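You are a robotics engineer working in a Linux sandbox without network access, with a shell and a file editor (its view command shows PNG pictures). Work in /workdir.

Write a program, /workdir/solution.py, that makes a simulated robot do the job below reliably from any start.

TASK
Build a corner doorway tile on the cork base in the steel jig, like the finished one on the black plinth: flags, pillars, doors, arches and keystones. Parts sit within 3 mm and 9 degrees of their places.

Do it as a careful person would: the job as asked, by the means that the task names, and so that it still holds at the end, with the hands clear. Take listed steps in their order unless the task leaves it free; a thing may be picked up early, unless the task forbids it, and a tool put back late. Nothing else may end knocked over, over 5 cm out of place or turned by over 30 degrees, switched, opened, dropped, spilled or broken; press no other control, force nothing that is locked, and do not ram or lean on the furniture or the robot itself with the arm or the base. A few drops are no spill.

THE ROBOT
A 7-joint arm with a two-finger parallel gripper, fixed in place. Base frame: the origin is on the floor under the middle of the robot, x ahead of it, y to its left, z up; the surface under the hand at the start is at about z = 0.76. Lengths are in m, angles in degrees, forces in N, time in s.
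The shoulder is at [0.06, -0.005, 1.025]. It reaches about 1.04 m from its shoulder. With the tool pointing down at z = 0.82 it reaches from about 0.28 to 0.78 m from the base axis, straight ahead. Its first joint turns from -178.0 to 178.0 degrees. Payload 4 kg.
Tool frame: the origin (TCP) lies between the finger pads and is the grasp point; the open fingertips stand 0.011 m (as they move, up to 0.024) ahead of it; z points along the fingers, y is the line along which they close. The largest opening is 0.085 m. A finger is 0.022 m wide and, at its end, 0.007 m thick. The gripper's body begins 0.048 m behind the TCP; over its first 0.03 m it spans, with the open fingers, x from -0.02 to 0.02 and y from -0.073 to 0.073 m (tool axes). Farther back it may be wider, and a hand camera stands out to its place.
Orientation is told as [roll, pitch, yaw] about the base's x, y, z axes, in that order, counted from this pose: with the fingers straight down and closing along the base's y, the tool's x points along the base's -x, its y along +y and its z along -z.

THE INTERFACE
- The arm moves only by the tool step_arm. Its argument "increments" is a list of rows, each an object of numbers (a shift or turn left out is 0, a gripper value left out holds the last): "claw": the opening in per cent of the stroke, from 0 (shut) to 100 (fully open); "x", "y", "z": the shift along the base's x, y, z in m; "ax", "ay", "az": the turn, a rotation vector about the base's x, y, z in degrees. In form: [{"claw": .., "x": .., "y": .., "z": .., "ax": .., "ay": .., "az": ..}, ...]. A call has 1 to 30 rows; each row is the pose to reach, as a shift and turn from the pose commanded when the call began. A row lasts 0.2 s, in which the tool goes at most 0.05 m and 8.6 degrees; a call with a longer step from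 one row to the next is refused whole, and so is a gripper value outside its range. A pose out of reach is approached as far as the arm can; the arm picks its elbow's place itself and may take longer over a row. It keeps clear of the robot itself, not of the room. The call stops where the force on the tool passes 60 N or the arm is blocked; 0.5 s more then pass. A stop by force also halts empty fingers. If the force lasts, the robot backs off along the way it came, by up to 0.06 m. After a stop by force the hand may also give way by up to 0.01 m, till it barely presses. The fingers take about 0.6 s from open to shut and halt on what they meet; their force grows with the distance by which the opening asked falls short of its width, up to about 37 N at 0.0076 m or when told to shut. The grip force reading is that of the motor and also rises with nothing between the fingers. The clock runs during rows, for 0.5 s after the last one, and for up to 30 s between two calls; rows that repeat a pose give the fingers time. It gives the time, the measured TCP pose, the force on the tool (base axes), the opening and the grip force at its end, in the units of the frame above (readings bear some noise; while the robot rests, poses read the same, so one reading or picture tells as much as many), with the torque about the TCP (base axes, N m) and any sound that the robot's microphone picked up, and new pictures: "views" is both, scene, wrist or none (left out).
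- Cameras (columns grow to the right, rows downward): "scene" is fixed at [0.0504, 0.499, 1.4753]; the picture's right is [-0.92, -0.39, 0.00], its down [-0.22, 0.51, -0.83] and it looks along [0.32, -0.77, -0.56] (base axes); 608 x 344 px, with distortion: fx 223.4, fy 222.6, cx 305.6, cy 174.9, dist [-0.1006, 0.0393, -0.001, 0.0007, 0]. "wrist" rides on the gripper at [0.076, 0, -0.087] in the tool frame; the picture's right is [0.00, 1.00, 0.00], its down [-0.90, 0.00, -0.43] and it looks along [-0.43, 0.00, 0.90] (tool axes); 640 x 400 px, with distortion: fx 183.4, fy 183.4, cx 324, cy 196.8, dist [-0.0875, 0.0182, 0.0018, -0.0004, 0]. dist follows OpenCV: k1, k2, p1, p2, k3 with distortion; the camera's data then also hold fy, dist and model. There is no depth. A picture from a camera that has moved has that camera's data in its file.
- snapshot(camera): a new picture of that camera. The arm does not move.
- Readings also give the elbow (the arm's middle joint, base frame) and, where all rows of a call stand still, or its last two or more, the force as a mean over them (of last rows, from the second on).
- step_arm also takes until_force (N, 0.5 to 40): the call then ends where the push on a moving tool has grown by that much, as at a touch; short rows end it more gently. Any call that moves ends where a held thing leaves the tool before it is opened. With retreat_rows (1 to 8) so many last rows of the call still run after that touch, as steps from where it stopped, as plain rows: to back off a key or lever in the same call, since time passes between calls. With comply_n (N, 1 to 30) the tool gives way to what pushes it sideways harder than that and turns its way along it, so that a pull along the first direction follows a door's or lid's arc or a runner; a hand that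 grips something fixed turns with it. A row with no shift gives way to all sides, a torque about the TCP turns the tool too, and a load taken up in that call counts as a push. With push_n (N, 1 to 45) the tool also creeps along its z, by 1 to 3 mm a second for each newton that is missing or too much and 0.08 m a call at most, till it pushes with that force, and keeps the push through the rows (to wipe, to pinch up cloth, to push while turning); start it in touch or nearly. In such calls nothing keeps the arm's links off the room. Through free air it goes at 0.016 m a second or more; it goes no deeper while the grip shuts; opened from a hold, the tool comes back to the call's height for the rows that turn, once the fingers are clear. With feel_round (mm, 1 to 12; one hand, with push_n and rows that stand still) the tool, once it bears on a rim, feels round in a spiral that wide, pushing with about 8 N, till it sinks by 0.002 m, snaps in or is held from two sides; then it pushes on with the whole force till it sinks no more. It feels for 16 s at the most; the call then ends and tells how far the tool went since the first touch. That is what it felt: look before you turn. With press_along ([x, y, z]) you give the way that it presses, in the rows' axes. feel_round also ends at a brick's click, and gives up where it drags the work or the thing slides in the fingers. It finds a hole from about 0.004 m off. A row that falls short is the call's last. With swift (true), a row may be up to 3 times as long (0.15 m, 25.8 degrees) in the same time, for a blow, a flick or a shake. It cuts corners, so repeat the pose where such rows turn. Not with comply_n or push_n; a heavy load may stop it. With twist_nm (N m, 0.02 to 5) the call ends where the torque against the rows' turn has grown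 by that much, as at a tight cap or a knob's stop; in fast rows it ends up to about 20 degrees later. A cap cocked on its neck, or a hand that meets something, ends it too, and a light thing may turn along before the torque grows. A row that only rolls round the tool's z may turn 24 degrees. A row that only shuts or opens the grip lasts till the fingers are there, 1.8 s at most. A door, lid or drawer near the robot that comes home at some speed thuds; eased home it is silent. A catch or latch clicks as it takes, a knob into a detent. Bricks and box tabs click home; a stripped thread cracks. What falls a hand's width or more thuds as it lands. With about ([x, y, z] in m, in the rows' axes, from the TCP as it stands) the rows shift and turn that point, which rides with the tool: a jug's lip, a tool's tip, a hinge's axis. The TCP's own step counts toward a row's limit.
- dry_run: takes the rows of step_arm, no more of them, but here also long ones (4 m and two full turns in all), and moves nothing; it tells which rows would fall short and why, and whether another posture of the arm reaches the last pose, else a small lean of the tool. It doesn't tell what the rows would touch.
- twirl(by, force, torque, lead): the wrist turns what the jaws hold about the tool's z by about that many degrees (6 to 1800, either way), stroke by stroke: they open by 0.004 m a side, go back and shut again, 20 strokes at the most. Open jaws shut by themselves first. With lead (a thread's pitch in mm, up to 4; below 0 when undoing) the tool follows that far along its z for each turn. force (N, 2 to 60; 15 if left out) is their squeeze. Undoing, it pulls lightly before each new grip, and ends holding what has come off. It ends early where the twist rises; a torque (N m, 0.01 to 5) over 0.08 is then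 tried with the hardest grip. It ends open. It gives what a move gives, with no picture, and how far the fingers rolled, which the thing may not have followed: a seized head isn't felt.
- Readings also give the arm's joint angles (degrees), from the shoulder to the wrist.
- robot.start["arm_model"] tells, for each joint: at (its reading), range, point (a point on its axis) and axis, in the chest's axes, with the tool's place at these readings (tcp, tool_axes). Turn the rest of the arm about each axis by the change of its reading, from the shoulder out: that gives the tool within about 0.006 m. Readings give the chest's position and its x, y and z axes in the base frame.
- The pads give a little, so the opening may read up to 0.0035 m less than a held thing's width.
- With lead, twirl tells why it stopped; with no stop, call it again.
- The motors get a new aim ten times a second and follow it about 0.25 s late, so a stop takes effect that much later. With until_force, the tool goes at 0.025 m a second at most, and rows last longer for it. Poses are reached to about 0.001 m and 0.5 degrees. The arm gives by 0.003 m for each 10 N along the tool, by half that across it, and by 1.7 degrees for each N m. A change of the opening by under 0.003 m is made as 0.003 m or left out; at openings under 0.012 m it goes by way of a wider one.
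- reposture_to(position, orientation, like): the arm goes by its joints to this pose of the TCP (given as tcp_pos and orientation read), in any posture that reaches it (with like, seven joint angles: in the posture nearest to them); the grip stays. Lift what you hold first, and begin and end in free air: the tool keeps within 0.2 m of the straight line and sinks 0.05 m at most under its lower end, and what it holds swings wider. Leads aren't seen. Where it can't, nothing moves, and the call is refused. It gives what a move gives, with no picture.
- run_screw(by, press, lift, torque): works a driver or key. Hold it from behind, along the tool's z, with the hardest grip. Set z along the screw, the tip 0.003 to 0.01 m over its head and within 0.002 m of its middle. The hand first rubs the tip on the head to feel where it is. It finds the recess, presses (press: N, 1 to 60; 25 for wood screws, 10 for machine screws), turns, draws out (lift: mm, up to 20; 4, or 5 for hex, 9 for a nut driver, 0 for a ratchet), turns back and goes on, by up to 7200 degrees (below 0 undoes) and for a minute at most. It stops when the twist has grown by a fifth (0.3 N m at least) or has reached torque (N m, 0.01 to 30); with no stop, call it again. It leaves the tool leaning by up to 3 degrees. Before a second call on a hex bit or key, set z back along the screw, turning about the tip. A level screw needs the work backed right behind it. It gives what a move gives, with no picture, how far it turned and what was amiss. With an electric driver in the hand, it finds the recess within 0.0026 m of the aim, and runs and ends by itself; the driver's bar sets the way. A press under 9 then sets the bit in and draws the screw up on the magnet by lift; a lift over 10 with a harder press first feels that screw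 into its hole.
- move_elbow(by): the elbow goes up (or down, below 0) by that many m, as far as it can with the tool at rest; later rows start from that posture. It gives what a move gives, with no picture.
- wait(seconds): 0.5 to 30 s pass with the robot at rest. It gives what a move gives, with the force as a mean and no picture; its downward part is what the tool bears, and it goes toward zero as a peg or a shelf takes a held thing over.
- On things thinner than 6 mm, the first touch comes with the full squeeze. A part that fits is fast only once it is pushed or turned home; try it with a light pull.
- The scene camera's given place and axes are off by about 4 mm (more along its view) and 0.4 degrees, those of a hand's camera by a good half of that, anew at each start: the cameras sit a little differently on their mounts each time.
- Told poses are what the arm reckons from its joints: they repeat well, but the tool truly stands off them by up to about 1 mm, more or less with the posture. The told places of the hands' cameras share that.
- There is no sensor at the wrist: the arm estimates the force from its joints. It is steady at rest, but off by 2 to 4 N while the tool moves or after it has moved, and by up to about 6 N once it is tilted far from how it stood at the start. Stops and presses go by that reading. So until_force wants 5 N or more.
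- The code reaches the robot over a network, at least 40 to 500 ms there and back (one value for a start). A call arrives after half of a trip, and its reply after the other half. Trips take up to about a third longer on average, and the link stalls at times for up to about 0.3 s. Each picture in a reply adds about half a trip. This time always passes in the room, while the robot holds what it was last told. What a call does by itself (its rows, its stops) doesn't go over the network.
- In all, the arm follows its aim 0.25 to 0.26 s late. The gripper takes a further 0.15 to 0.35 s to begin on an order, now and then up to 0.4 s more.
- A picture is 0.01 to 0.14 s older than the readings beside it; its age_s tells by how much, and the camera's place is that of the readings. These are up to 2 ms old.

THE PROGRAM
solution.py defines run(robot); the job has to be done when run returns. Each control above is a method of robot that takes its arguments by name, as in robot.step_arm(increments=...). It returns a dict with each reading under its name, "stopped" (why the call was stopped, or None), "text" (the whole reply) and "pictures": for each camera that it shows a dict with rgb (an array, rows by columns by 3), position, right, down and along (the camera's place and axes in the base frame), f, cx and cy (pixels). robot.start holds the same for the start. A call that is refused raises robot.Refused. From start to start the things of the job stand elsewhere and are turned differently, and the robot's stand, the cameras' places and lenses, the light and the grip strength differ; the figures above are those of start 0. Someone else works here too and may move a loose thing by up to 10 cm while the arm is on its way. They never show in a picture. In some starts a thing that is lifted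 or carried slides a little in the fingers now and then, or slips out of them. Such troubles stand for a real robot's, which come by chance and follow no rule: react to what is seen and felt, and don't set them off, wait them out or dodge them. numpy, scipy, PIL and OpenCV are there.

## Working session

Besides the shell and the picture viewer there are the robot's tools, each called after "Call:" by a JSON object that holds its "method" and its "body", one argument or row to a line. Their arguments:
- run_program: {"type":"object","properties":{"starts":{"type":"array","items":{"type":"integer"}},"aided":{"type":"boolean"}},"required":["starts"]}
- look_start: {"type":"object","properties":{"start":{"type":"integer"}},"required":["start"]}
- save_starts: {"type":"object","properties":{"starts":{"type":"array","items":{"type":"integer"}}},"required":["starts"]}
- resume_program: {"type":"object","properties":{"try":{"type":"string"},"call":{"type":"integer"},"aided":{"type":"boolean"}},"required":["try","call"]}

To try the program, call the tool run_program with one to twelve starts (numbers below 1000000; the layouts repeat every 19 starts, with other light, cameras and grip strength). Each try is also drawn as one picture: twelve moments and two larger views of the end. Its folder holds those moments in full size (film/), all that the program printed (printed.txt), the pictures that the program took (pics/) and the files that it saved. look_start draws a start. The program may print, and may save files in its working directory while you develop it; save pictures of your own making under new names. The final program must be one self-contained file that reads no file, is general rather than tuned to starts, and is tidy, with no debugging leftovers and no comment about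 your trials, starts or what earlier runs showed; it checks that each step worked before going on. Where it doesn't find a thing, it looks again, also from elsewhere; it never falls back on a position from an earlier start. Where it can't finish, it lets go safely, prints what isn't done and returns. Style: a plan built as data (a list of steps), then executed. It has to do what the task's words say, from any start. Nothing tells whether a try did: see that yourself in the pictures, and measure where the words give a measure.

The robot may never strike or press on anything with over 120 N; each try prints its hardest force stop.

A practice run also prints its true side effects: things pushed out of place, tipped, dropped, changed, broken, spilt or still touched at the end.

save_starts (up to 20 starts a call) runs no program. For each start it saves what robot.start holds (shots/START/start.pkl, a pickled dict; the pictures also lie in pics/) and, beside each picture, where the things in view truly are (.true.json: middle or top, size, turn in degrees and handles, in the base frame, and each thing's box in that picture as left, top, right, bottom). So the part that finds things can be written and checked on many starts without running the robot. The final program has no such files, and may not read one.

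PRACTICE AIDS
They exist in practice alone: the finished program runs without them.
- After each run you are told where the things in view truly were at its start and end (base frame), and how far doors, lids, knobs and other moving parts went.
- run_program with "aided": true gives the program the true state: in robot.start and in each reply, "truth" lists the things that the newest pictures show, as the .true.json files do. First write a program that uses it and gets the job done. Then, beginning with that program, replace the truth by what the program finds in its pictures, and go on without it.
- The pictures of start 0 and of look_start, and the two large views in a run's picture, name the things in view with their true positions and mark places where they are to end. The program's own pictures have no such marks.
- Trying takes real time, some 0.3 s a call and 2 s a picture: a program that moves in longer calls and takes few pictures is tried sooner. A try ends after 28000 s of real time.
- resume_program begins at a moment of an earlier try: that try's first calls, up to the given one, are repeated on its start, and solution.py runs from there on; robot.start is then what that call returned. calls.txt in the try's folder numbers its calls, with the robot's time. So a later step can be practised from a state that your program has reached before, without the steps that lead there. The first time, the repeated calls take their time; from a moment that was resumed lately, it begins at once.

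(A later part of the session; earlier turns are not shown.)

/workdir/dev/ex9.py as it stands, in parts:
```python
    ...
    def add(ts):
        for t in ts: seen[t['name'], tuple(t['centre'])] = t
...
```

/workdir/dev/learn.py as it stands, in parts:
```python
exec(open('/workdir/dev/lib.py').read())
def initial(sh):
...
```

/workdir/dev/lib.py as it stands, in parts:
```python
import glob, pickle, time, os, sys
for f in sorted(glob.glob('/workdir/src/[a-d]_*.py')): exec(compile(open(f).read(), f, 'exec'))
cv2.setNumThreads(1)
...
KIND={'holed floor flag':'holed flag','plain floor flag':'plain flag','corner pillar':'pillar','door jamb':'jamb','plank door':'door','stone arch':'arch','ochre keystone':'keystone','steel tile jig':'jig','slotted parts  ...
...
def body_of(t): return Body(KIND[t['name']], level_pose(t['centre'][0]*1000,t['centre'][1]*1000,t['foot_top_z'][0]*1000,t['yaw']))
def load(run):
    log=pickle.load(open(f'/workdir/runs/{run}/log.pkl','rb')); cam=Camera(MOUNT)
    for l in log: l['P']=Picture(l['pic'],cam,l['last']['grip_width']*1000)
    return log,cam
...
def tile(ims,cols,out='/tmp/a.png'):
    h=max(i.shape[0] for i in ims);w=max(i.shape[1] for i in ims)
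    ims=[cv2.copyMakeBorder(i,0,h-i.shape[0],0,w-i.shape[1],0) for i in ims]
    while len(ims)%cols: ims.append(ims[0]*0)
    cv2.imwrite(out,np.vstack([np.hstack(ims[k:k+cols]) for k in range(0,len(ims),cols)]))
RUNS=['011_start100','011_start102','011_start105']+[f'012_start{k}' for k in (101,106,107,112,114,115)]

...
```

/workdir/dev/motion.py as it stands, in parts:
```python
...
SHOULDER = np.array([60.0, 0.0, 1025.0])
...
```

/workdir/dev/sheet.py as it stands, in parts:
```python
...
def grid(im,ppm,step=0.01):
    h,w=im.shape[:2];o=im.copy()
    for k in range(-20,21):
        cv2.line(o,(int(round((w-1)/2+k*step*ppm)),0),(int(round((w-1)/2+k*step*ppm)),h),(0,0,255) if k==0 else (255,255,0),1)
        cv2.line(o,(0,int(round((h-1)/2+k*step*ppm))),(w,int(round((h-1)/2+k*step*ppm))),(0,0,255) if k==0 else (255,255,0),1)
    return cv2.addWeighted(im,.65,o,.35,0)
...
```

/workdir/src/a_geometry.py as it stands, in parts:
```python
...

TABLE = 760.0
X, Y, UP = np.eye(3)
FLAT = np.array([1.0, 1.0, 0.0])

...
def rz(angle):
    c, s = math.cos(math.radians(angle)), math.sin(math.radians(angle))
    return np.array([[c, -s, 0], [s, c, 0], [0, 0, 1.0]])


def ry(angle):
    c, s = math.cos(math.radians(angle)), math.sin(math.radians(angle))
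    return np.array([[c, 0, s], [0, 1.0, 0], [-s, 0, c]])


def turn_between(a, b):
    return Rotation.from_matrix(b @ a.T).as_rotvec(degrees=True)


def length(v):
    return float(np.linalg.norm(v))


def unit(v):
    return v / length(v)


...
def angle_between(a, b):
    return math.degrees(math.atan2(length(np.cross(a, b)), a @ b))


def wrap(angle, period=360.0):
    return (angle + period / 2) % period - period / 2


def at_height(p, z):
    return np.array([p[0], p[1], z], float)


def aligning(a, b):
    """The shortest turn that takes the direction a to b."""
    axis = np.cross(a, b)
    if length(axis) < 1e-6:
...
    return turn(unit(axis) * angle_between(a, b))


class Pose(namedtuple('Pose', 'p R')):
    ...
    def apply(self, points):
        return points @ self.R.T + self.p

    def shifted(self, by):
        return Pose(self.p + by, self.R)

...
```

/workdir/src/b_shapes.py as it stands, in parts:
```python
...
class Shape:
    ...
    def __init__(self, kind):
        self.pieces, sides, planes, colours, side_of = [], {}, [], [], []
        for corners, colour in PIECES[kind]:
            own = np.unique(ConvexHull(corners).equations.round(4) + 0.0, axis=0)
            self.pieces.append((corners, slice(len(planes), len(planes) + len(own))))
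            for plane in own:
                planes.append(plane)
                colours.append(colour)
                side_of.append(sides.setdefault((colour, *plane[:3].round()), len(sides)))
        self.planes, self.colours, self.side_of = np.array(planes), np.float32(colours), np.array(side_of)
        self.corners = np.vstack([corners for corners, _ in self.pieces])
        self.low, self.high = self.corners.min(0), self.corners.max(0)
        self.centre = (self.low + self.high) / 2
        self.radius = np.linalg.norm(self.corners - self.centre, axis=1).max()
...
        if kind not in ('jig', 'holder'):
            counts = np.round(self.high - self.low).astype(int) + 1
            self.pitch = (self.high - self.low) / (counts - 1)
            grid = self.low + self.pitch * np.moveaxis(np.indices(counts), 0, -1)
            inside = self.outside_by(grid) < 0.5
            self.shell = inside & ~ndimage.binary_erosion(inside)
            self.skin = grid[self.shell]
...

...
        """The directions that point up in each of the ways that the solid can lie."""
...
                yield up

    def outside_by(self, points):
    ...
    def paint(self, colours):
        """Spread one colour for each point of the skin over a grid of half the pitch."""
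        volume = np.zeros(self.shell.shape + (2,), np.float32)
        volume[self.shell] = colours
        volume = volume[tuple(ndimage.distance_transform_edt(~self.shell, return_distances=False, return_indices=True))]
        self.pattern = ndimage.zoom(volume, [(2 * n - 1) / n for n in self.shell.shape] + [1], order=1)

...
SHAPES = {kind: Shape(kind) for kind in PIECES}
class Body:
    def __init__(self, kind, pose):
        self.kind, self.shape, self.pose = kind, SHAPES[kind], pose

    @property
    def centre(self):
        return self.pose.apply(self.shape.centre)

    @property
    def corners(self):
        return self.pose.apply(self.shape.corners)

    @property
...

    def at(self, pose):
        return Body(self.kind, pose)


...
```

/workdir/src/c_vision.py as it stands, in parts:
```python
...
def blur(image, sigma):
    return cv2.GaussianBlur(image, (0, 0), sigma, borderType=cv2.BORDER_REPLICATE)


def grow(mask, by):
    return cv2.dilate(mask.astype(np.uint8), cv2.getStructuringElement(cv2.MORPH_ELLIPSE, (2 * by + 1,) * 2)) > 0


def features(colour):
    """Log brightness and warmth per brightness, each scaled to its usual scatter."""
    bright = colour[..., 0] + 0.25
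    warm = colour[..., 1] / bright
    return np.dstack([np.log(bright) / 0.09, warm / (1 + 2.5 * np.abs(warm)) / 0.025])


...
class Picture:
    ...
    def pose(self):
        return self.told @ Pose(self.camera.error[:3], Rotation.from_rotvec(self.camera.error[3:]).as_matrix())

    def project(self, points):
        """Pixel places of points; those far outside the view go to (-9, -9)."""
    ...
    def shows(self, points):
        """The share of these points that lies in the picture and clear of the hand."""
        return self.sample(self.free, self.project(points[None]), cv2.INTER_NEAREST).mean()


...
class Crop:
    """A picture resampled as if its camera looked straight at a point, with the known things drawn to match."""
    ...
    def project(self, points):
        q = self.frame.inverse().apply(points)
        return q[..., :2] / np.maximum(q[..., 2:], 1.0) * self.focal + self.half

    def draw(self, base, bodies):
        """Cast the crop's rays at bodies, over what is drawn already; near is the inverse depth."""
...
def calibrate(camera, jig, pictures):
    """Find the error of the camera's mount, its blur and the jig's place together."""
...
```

```bash
cd /workdir; python3 - <<'E'
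s=open('src/a_geometry.py').read()
s=s.replace("""        axis = np.cross(a, np.roll(np.abs(a), 1) + 0.0)""","""        axis = np.cross(a, np.eye(3)[np.argmin(np.abs(a))])""")
open('src/a_geometry.py','w').write(s)
s=open('src/b_shapes.py').read()
s=s.replace("""        self.pattern = None
        if kind not in ('jig', 'holder'):
""","""        self.pattern, self.rests = None, [UP]
        if kind not in ('jig', 'holder'):
""")
s=s.replace("""            self.skin = grid[self.shell]
""","""            self.skin = grid[self.shell]
            self.balance = grid[inside].mean(0)
            self.rests += [up for up in self.steady_faces() if angle_between(up, UP) > 5]

    def steady_faces(self):
        \"\"\"The directions that point up in each of the ways that the solid can lie.\"\"\"
        for plane in np.unique(ConvexHull(self.corners).equations.round(3) + 0.0, axis=0):
            up = -unit(plane[:3])
            corners = (self.corners - self.balance) @ aligning(up, UP).T
            low = corners[:, 2].min()
            foot = ConvexHull(corners[corners[:, 2] < low + 0.2, :2])
            if foot.equations[:, 2].max() < 0.11 * low:
                yield up
""")
s=s.replace("""    def at(self, pose):
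        return Body(self.kind, pose)
""","""    @property
    def tilt(self):
        return angle_between(self.pose.R[:, 2], UP)

    def at(self, pose):
        return Body(self.kind, pose)


def lying(kind, R, place):
    \"\"\"A body of this attitude on the table, its middle over a place.\"\"\"
    shape = SHAPES[kind]
    return Body(kind, Pose(at_height(place[:2] - (R @ shape.centre)[:2], TABLE - (shape.corners @ R[2]).min()), R))
""")
open('src/b_shapes.py','w').write(s)
s=open('dev/lib.py').read()
s=s.replace("[a-c]_*.py","[a-d]_*.py")
s+='''
def load_tex():
    for k in ('plain flag','holed flag','pillar','jamb','arch','door'):
        skin,col,w=pickle.load(open(f'/workdir/data/tex_{k}.pkl','rb')); SHAPES[k].paint(col[cKDTree(skin).query(SHAPES[k].skin)[1]])
def truths(log): return [body_of(t) for t in {(t['name'],tuple(t['centre'])):t for l in log for t in l['truth'] if t['name'] in KIND}.values()]
'''
open('dev/lib.py','w').write(s)
E
cat > src/d_search.py <<'E'


# ---------------------------------------------------------------- finding things

def nearest_views(pictures, point, count):
    around_point = point + 15 * np.vstack([np.eye(3), -np.eye(3)])
    showing = [picture for picture in pictures if picture.shows(around_point) > 0.8]
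    return sorted(showing, key=lambda picture: length(picture.pose.p - point))[:count]


def refine(body, pictures, others, freedom, softnesses=(2, 1, 1, 0.5, 0, 0), step=0.8):
    views = nearest_views(pictures, body.centre, 4)
    if not views:
        return Fit([body], 0.0, 0.0)
    return fit([body], [Crop(view, body.centre, body.shape.radius + 12, step, others) for view in views], freedom, softnesses)


def resting(kind, place, rests, every=15):
    return [lying(kind, rz(yaw) @ aligning(up, UP), place) for up in rests for yaw in range(0, 360, every)]


def tumbled(kind, centre, every=20):
    """A body in attitudes spread evenly over all that there are."""
    count = int(41250 / every ** 2)
    ups = [ry(math.degrees(math.acos(1 - (2 * k + 1) / count))) @ rz(137.5 * k) for k in range(count)]
    return [Body(kind, Pose(centre - rz(yaw) @ R @ SHAPES[kind].centre, rz(yaw) @ R)) for R in ups for yaw in range(0, 360, every)]


def shifts_within(reach, pitch, heights=(0,)):
    steps = np.arange(-reach, reach + 0.1, pitch)
    return np.array(list(itertools.product(steps, steps, heights)))


def match(guesses, shifts, pictures, others, step):
    """Slide a drawing of each guess over the pictures; give the guesses at their best shifts, best first."""
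    centre = np.mean([guess.centre for guess in guesses], axis=0)
    size = max(guess.shape.radius + length(guess.centre - centre) for guess in guesses) + 3 * step
    reach = np.linalg.norm(shifts, axis=1).max()
    costs = np.zeros((2, len(guesses), len(shifts)), np.float32)
    for picture in pictures:
        crop, stencil = Crop(picture, centre, size + reach, step, others), Crop(picture, centre, size, step)
        plain = features(blur(crop.behind.colour, crop.blur + 0.5))
        seen = features(blur(crop.seen, 0.5))
        seen, plain = np.where(crop.valid[..., None], seen, plain) * TRUST, plain * TRUST
        energy, unexplained = (seen ** 2).sum(2), ((seen - plain) ** 2).sum(2)
        places = np.float32(crop.project(centre + shifts) - stencil.half)[None]
        for k, guess in enumerate(guesses):
            layer = stencil.draw(stencil.behind, [guess])
            own, ring = layer.near > 0, grow(layer.near > 0, 2)
            drawn = features(blur(layer.colour, crop.blur + 0.5)) * TRUST * own[..., None]
            inside, outside = np.float32(own), np.float32(ring & ~own)
            rim, body = (cv2.matchTemplate(unexplained, mask, cv2.TM_CCORR) for mask in (outside, inside))
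            left = cv2.matchTemplate(energy, inside, cv2.TM_CCORR) - 2 * cv2.matchTemplate(seen, drawn, cv2.TM_CCORR) + (drawn ** 2).sum()
            for row, cost in enumerate((left + rim, body + rim)):
                costs[row, k] += cv2.remap(cost, places, None, cv2.INTER_LINEAR, borderMode=cv2.BORDER_REPLICATE)[0]
    shares = (costs[0] + 1) / (costs[1] + 1)
    return [guesses[k].at(guesses[k].pose.shifted(shifts[shares[k].argmin()])) for k in np.argsort(shares.min(1))]


TRUST = np.float32([0.6, 1.0])


def identify(guesses, shifts, pictures, others, freedom, keep):
    """Fits for the few most promising of many guesses, best first."""
    centre = np.mean([guess.centre for guess in guesses], axis=0)
    views = nearest_views(pictures, centre, 3)
    if not views:
        return []
    chosen = []
    for guess in match(guesses, shifts, views, others, 1.6):
        if all(guess.kind != other.kind or length(turn_between(guess.pose.R, other.pose.R)) > 35 for other in chosen):
            chosen.append(guess)
            if len(chosen) == keep:
                break
    rough = sorted((refine(guess, views, others, freedom, (3, 2, 1, 1), 1.3) for guess in chosen), key=merit, reverse=True)
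    return sorted((refine(found.bodies[0], pictures, others, freedom, (1, 0.5, 0, 0)) for found in rough[:1 + keep // 3]),
                  key=merit, reverse=True)


def merit(found):
    return found.quality * abs(found.gain) ** 0.25


class Chart:
    """The table from above: where it ends, and how high the things on it stand that have no model."""
    CELL, SIZE, LEVELS = 2.0, 600, np.arange(3.0, 170, 6)

    def __init__(self, centre):
        self.origin = centre[:2] - self.CELL * self.SIZE / 2
        self.table = np.zeros((self.SIZE, self.SIZE), bool)
        self.clutter = np.zeros((self.SIZE, self.SIZE), np.float32)

    def cells(self, points):
        """Row and column indices under points."""
        cells = np.clip(np.rint((points[..., :2] - self.origin) / self.CELL).astype(int), 0, self.SIZE - 1)
        return cells[..., 1], cells[..., 0]

    def places(self, rows, columns):
        return np.stack([self.origin[0] + self.CELL * columns, self.origin[1] + self.CELL * rows, TABLE + 0.0 * rows], -1)

    def warp(self, crop, image, height, flags=cv2.WARP_INVERSE_MAP):
        """What a crop that looks straight down shows behind each cell at a height."""
        a, b, c = crop.project(self.places(np.array([0, 0, 1]), np.array([0, 1, 0])) + height * UP)
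        size = (self.SIZE, self.SIZE) if flags else crop.valid.shape
        return cv2.warpAffine(image.astype(np.uint8), np.column_stack([b - a, c - a, a]), size, flags=flags) > 0

    def read(self, picture, known):
        """A view straight down, where it shows bare mat, and where something that isn't known."""
        height = picture.pose.p[2] - TABLE
        crop = Crop(picture, at_height(picture.pose.p, TABLE), 0.84 * height, 1.5, known)
        bright, warm = np.moveaxis(blur(crop.seen, 0.8), -1, 0)
        bare = (np.abs(warm) < 0.03 + 0.045 * bright) & (bright < 1.6) & (bright > 0.35) & crop.valid
        return crop, bare, crop.valid & ~bare & ~grow(crop.behind.near > 0, 3)

    def outline(self, pictures):
        votes = np.zeros((2, self.SIZE, self.SIZE))
        for picture in pictures:
            crop, bare, _ = self.read(picture, [])
            votes += [self.warp(crop, bare, 0), self.warp(crop, crop.valid, 0)]
        labels, _ = ndimage.label(~grow(votes[0] < np.maximum(2, 0.8 * votes[1]), 3))
        sizes = np.bincount(labels.ravel())[1:]
        mat = np.isin(labels, 1 + np.flatnonzero(sizes > 0.1 * sizes.max()))
        self.table = grow(cv2.fillConvexPoly(np.zeros(mat.shape, np.uint8), cv2.convexHull(cv2.findNonZero(np.uint8(mat))), 1), 3)

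    def carve(self, pictures, known):
        """Whatever no picture looks through to the bare mat may be solid."""
        clear, odd = np.zeros((2, len(self.LEVELS), self.SIZE, self.SIZE), np.uint8)
        for picture in pictures:
            crop, bare, strange = self.read(picture, known)
            on_table = self.warp(crop, ~grow(~self.table, 2), 0, flags=0)
            bare = ~grow(~bare, 1) & on_table
            for k, height in enumerate(self.LEVELS):
                clear[k] += self.warp(crop, bare, height)
                odd[k] += self.warp(crop, strange & on_table, height)
        solid = np.logical_and.accumulate(clear == 0) & (odd[0] >= 2) & ndimage.binary_opening((clear[0] == 0) & (odd[0] >= 2), iterations=2)
        self.clutter = np.float32(solid.sum(0) * 6 + 3 * solid[0])

    def heights(self, bodies):
        """How high each cell is built up, with these bodies."""
        heights = self.clutter.copy()
        pieces = [body.pose.apply(corners) for body in bodies for corners, _ in body.shape.pieces]
        for corners in pieces:
            outline = cv2.convexHull(np.int32(np.column_stack(self.cells(corners)[::-1])))
            np.maximum(heights, cv2.fillConvexPoly(np.zeros_like(heights), outline, corners[:, 2].max() - TABLE), out=heights)
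        return heights + TABLE
E
cat > /tmp/t1.py <<'E'
exec(open('/workdir/dev/lib.py').read())
load_tex()
for k,s in SHAPES.items(): print(k,[r.round(2).tolist() for r in s.rests])
ims=[]
for run in RUNS[::2][:4]:
    log,cam=load(run); B=truths(log); j0=[b for b in B if b.kind=='jig'][0]
    jig=calibrate(cam,j0,[l['P'] for l in log if l['tag'].startswith('calib')])
    P=[l['P'] for l in log if l['tag'].startswith(('survey','calib'))]
    t=time.time(); ch=Chart(jig.centre); ch.outline(P); t1=time.time(); ch.carve(P,[jig]); print(t1-t,time.time()-t1)
    im=cv2.applyColorMap(np.uint8(np.clip(ch.clutter*1.5+30*(ch.clutter>0),0,255)),cv2.COLORMAP_JET); im[ch.clutter==0]=0; im[ch.table&(ch.clutter==0)]=70
    for b in B: cv2.polylines(im,[cv2.convexHull(np.int32(np.column_stack(ch.cells(b.corners)[::-1])))],True,(255,255,255))
    ims.append(cv2.resize(im[::-1],None,fx=1.5,fy=1.5,interpolation=cv2.INTER_NEAREST))
tile(ims,2)
E
python3 /tmp/t1.py
```

```text
plain flag [[0.0, 0.0, 1.0], [1.0, -0.0, -0.0], [-0.0, 1.0, -0.0], [-0.0, -0.0, -1.0], [-0.0, -1.0, -0.0], [-1.0, -0.0, -0.0]]
holed flag [[0.0, 0.0, 1.0], [1.0, -0.0, -0.0], [-0.0, 1.0, -0.0], [-0.0, -0.0, -1.0], [-0.0, -1.0, -0.0], [-1.0, -0.0, -0.0]]
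pillar [[0.0, 0.0, 1.0], [1.0, -0.0, -0.0], [-0.0, 1.0, -0.0], [-0.0, -0.0, -1.0], [-0.0, -1.0, -0.0], [-1.0, -0.0, -0.0]]
jamb [[0.0, 0.0, 1.0], [1.0, -0.0, -0.0], [-0.0, 1.0, -0.0], [-0.0, -1.0, -0.0], [-1.0, -0.0, -0.0]]
door [[0.0, 0.0, 1.0], [1.0, -0.0, -0.0], [-0.0, 1.0, -0.0], [-0.0, -1.0, -0.0], [-1.0, -0.0, -0.0]]
arch [[0.0, 0.0, 1.0], [-0.0, 1.0, -0.0], [-0.0, -0.0, -1.0], [-0.0, -1.0, -0.0], [-1.0, -0.0, -0.0]]
keystone [[0.0, 0.0, 1.0], [0.99, -0.0, 0.17], [-0.0, 1.0, -0.0], [-0.0, -0.0, -1.0], [-0.0, -1.0, -0.0], [-0.99, -0.0, 0.17]]
holder [[0.0, 0.0, 1.0]]
jig [[0.0, 0.0, 1.0]]
0.6930394172668457 1.4544944763183594
0.7617530822753906 1.9237194061279297
0.7018849849700928 1.3641948699951172
0.6618630886077881 1.4055242538452148
```

View /tmp/a.png

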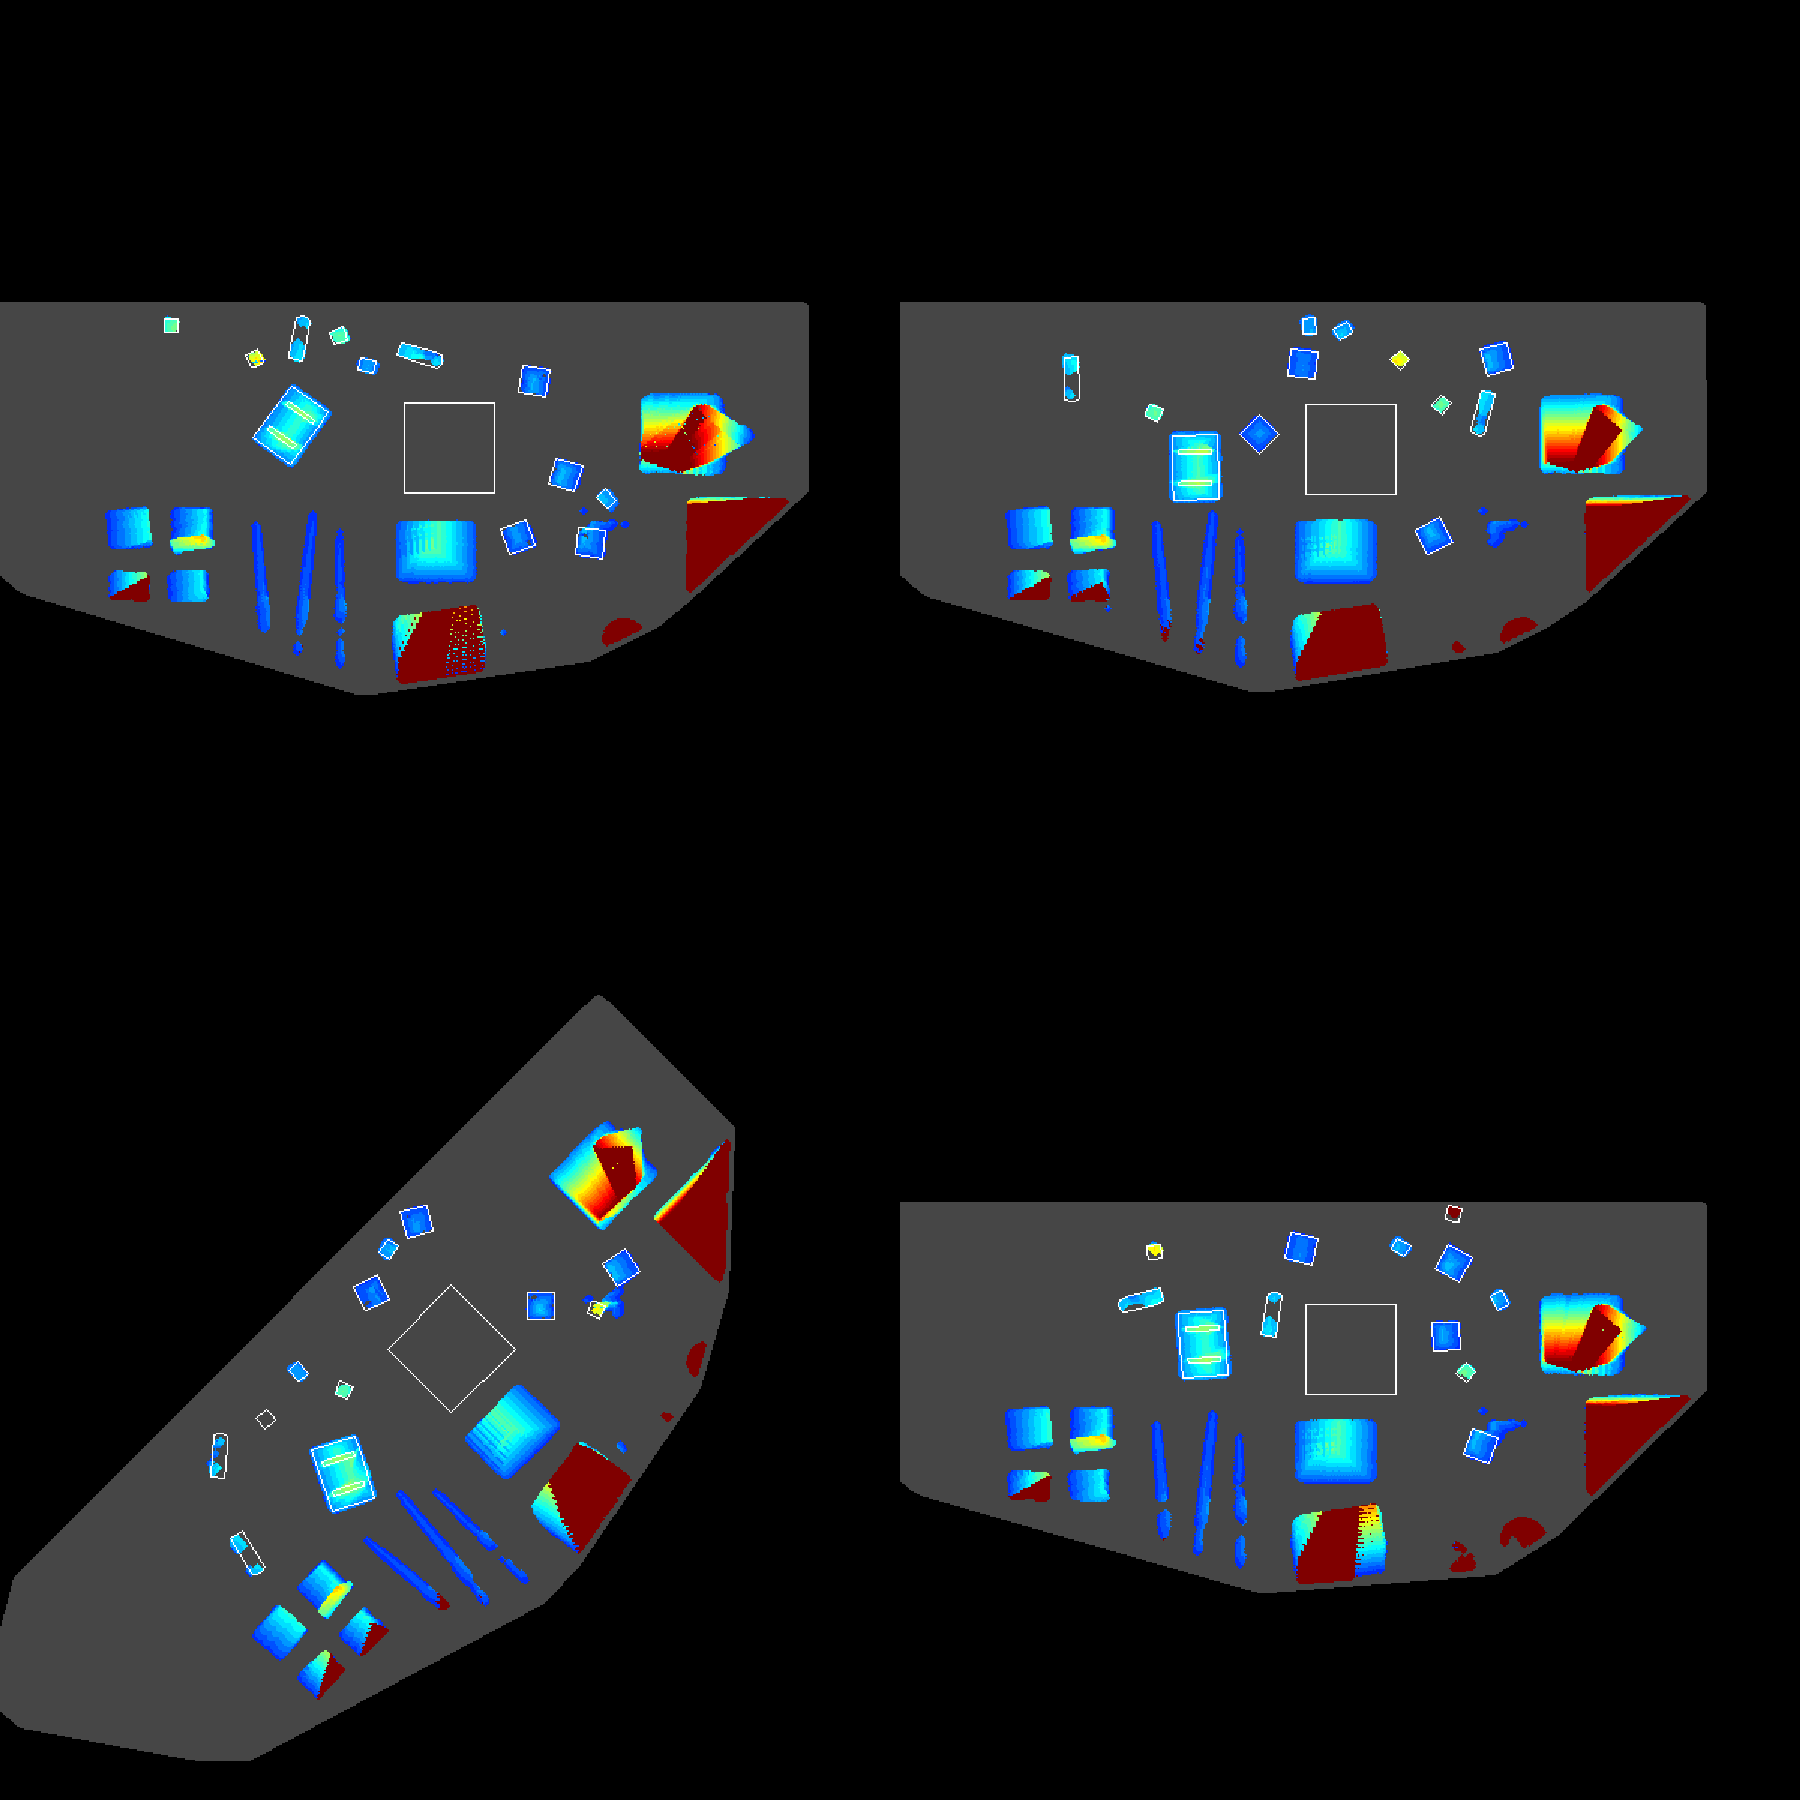

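```bash
cd /workdir; python3 - <<'E'
s=open('src/d_search.py').read()
i=s.index("class Chart:")
s=s[:i]+'''Blob = namedtuple('Blob', 'centre size places')


class Chart:
    """The table from above: where it ends, and how high the things on it stand that have no model."""
    CELL, SIZE, LEVELS = 2.0, 600, np.arange(3.0, 160, 6)

    def __init__(self, centre, pictures):
        self.origin = centre[:2] - self.CELL * self.SIZE / 2
        votes = np.zeros((2, self.SIZE, self.SIZE))
        for picture in pictures:
            crop, bare, _ = self.read(picture, [])
            votes += [self.warp(crop, bare, 0), self.warp(crop, crop.valid, 0)]
        labels, _ = ndimage.label(~grow(votes[0] < np.maximum(2, 0.8 * votes[1]), 3))
        sizes = np.bincount(labels.ravel())[1:]
        mat = self.places(*np.nonzero(np.isin(labels, 1 + np.flatnonzero(sizes > 0.1 * sizes.max()))))
        self.table = grow(self.cover(mat), 3)
        self.unseen = ~grow(self.cover(np.vstack([mat, SHOULDER])), 3)
        self.clear, self.odd = np.zeros((2, len(self.LEVELS), self.SIZE, self.SIZE), np.uint8)
        self.clutter = np.zeros((self.SIZE, self.SIZE), np.float32)

    def cells(self, points):
        """Row and column indices under points."""
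        cells = np.clip(np.rint((points[..., :2] - self.origin) / self.CELL).astype(int), 0, self.SIZE - 1)
        return cells[..., 1], cells[..., 0]

    def places(self, rows, columns):
        return np.stack([self.origin[0] + self.CELL * columns, self.origin[1] + self.CELL * rows, TABLE + 0.0 * rows], -1)

    def cover(self, points):
        outline = cv2.convexHull(np.int32(np.rint((points[:, :2] - self.origin) / self.CELL)))
        return cv2.fillConvexPoly(np.zeros((self.SIZE, self.SIZE), np.uint8), outline, 1) > 0

    def warp(self, crop, image, height, flags=cv2.WARP_INVERSE_MAP):
        """What a crop that looks straight down shows behind each cell at a height."""
        a, b, c = crop.project(self.places(np.array([0, 0, 1]), np.array([0, 1, 0])) + height * UP)
        size = (self.SIZE, self.SIZE) if flags else crop.valid.shape
        return cv2.warpAffine(image.astype(np.uint8), np.column_stack([b - a, c - a, a]), size, flags=flags) > 0

    @staticmethod
    def read(picture, known):
        """A view straight down, where it shows bare mat, and where something that isn't known."""
        height = picture.pose.p[2] - TABLE
        crop = Crop(picture, at_height(picture.pose.p, TABLE), 0.84 * height, height / 170, known)
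        bright, warm = np.moveaxis(blur(crop.seen, 0.8), -1, 0)
        bare = (np.abs(warm) < 0.03 + 0.045 * bright) & (bright < 1.6) & (bright > 0.35)
        unknown = crop.valid & ~grow(crop.behind.near > 0, 3)
        return crop, bare & unknown, ~bare & unknown

    def carve(self, pictures, known, afresh=False):
        """Whatever no picture looks through to the bare mat may be solid."""
        if afresh:
            self.clear[:] = self.odd[:] = 0
        for picture in pictures:
            crop, bare, strange = self.read(picture, known)
            on_table = self.warp(crop, ~grow(~self.table, 2), 0, flags=0)
            bare = ~grow(~bare, 1) & on_table
            for k, height in enumerate(self.LEVELS):
                self.clear[k] += self.warp(crop, bare, height) & (self.clear[k] < 99)
                self.odd[k] += self.warp(crop, strange & on_table, height) & afresh
        solid = np.logical_and.accumulate(self.clear == 0) & ndimage.binary_opening((self.clear[0] == 0) & (self.odd[0] >= 2), iterations=2)
        self.clutter = np.float32(solid.sum(0) * 6 + 3 * solid[0])

    def blobs(self):
        solid = ((self.odd[1:4] >= 2) & (self.odd[1:4] >= 4 * np.int16(self.clear[1:4]))).any(0) & self.table
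        labels, _ = ndimage.label(ndimage.binary_opening(solid, iterations=2))
        for k, box in enumerate(ndimage.find_objects(labels), 1):
            rows, columns = np.nonzero(labels[box] == k)
            places = self.places(rows + box[0].start, columns + box[1].start)
            centre, size, _ = cv2.minAreaRect(np.float32(places[:, :2]))
            yield Blob(at_height(centre, TABLE), np.sort(size), places)

    def heights(self, bodies):
        """How high each cell is built up, with these bodies."""
        heights = np.where(self.unseen, np.float32(self.LEVELS[-1]), self.clutter) + TABLE
        for body in bodies:
            for corners, _ in body.shape.pieces:
                corners = body.pose.apply(corners)
                np.maximum(heights, corners[:, 2].max(), out=heights, where=self.cover(corners))
        return heights


def plan_size(kind, up):
    return np.sort(np.ptp(SHAPES[kind].corners @ aligning(up, UP)[:2].T, axis=0))


def name_blob(blob, kinds, upright, pictures, known):
    """The best fit for a blob among those parts that are of about its size."""
    guesses = []
    for kind in kinds:
        rests = SHAPES[kind].rests[:1 if upright else None]
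        guesses += resting(kind, blob.centre, [up for up in rests if np.all(np.abs(blob.size - plan_size(kind, up) - 5) < 17)])
    return identify(guesses, shifts_within(10, 2), pictures, known, ON_TABLE, 6)[:1] if guesses else []
'''
open('src/d_search.py','w').write(s)
s=open('src/a_geometry.py').read()
s=s.replace("TABLE = 760.0\n","TABLE = 760.0\nSHOULDER = np.array([60.0, 0.0, 1025.0])\n")
open('src/a_geometry.py','w').write(s)
E
cat > /tmp/t2.py <<'E'
exec(open('/workdir/dev/lib.py').read())
load_tex()
KINDS=['plain flag','holed flag','pillar','jamb','arch','keystone','holder']
for run in RUNS[int(sys.argv[1])::2]:
    log,cam=load(run); B=truths(log); j0=[b for b in B if b.kind=='jig'][0]
    jig=calibrate(cam,j0,[l['P'] for l in log if l['tag'].startswith('calib')])
    P=[l['P'] for l in log if l['tag'].startswith(('survey','calib'))]
    t=time.time(); ch=Chart(jig.centre,P); ch.carve(P,[jig],True); t1=time.time()
    ok=[];bad=[];hit=set()
    for blob in ch.blobs():
        for f in name_blob(blob,KINDS,True,P,[jig]):
            b=f.bodies[0]; tb=min([x for x in B if x.kind!='door'],key=lambda x:length((x.centre-b.centre)[:2]))
            a=abs(wrap(turn_between(tb.pose.R,b.pose.R)[2],180 if b.kind in('keystone','holder') else 360))
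            if tb.kind==b.kind and length(tb.centre-b.centre)<4 and a<6: ok.append(f'{b.kind[:3]} {f.quality:.2f}'); hit.add(id(tb))
            else: bad.append(f'{b.kind[:3]} {f.quality:.2f}'+(f'!!{tb.kind} {a:.0f} {length(tb.centre-b.centre):.0f}' if length(tb.centre-b.centre)<30 else ''))
    print(run,f'blur {cam.blur:.2f} t {t1-t:.1f} {time.time()-t1:.1f}','\n  ok',*sorted(ok),'\n  bad',*bad,'\n  missed',[b.kind for b in B if id(b) not in hit and b.kind not in('jig','door')],flush=True)
E
export OMP_NUM_THREADS=1 OPENBLAS_NUM_THREADS=1; python3 /tmp/t2.py 0 > /tmp/o0 2>&1 & python3 /tmp/t2.py 1 > /tmp/o1 2>&1; wait; cat /tmp/o0 /tmp/o1
```

```text
011_start100 blur 0.65 t 2.2 18.7 
  ok arc 0.67 arc 0.77 hol 0.74 hol 0.75 hol 0.80 hol 0.80 jam 0.65 jam 0.67 key 0.80 key 0.81 pil 0.67 pla 0.81 
  bad arc 0.06 key -2.13 pla 0.30 pla 0.44 pla 0.23 pla 0.40 
  missed []
011_start105 blur 1.10 t 2.6 25.0 
  ok arc 0.84 arc 0.84 hol 0.89 hol 0.90 hol 0.90 jam 0.81 jam 0.83 key 0.87 key 0.88 pil 0.82 pla 0.88 
  bad arc -0.26 jam -1.43 jam -0.32 pla 0.37 pla 0.55 pla 0.29 hol -0.18 pla 0.45 pla 0.21 
  missed ['holder']
012_start106 blur 0.65 t 2.8 24.3 
  ok arc 0.72 arc 0.78 hol 0.75 hol 0.79 hol 0.82 hol 0.86 jam 0.70 jam 0.71 key 0.79 key 0.80 
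  bad pla 0.39 pla 0.38 hol 0.19 pil 0.01 key -1.11 hol -0.33 arc -1.63 pla 0.26 hol -1.04 
  missed ['plain flag', 'pillar']
012_start112 blur 1.25 t 2.9 25.4 
  ok arc 0.85 arc 0.87 hol 0.80 hol 0.89 hol 0.89 jam 0.65 jam 0.80 key 0.88 key 0.89 pil 0.76 pla 0.89 
  bad arc -1.52 jam -0.17 key -3.89 pla 0.39 jam -0.20 pla -0.04 pla 0.54 jam -0.57 hol 0.52 pla 0.48 
  missed ['holed flag']
012_start115 blur 0.65 t 2.6 18.9 
  ok arc 0.78 arc 0.80 hol 0.74 hol 0.83 hol 0.85 hol 0.86 jam 0.68 jam 0.71 key 0.80 key 0.81 pil 0.72 pla 0.83 
  bad pla 0.43 pla 0.40 arc -0.49 jam -0.15 pla 0.25 pla 0.14 
  missed []
011_start102 blur 0.65 t 2.2 20.0 
  ok arc 0.76 arc 0.77 hol 0.73 hol 0.84 hol 0.85 hol 0.85 jam 0.70 jam 0.72 key 0.77 key 0.79 pla 0.81 
  bad arc -0.40 jam -1.51 key -0.81 pla 0.29 pla 0.24 pla 0.38 pla 0.19!!keystone 69 29 key -0.40!!pillar 48 30 
  missed ['pillar']
012_start101 blur 1.10 t 2.8 23.5 
  ok arc 0.84 arc 0.86 hol 0.87 hol 0.87 hol 0.89 jam 0.79 jam 0.81 key 0.85 key 0.88 pil 0.78 pla 0.88 
  bad arc -1.56 jam -0.24 jam -0.19 jam -0.21 hol 0.26 pla 0.47 pla 0.19 
  missed ['holder']
012_start107 blur 0.65 t 2.9 22.3 
  ok arc 0.76 arc 0.79 hol 0.74 hol 0.76 hol 0.86 hol 0.87 jam 0.73 jam 0.74 key 0.82 pla 0.86 
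  bad pla 0.47 pla 0.40 pla 0.25 jam -0.21 arc -1.58 pla 0.26 jam 0.42!!pillar 91 10 pla 0.14!!keystone 141 12 
  missed ['pillar', 'keystone']
012_start114 blur 0.80 t 2.8 22.2 
  ok arc 0.77 arc 0.78 hol 0.74 hol 0.78 hol 0.81 hol 0.86 jam 0.70 jam 0.78 key 0.84 key 0.84 pil 0.70 pla 0.87 
  bad pla 0.48 pla 0.42 jam -0.59 pil -0.61 jam -0.14 arc -1.79 pla 0.28 
  missed []
```

```bash
cd /workdir; cat > /tmp/t1.py <<'E'
exec(open('/workdir/dev/lib.py').read())
load_tex()
ims=[]
for run in ['011_start105','012_start106','011_start102','012_start107']:
    log,cam=load(run); B=truths(log); j0=[b for b in B if b.kind=='jig'][0]
    jig=calibrate(cam,j0,[l['P'] for l in log if l['tag'].startswith('calib')])
    P=[l['P'] for l in log if l['tag'].startswith(('survey','calib'))]
    ch=Chart(jig.centre,P); ch.carve(P,[jig],True)
    im=np.zeros((600,600,3),np.uint8); im[ch.table]=70; im[ch.unseen]=(0,0,90)
    for b in ch.blobs(): im[ch.cells(b.places)]=np.random.randint(90,255,3)
    for b in B: cv2.polylines(im,[cv2.convexHull(np.int32(np.column_stack(ch.cells(b.corners)[::-1])))],True,(255,255,255))
    ims.append(cv2.resize(im[::-1][130:470,60:540],None,fx=1.7,fy=1.7,interpolation=cv2.INTER_NEAREST))
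tile(ims,2)
E
python3 /tmp/t1.py
```

```text
(no output)
```

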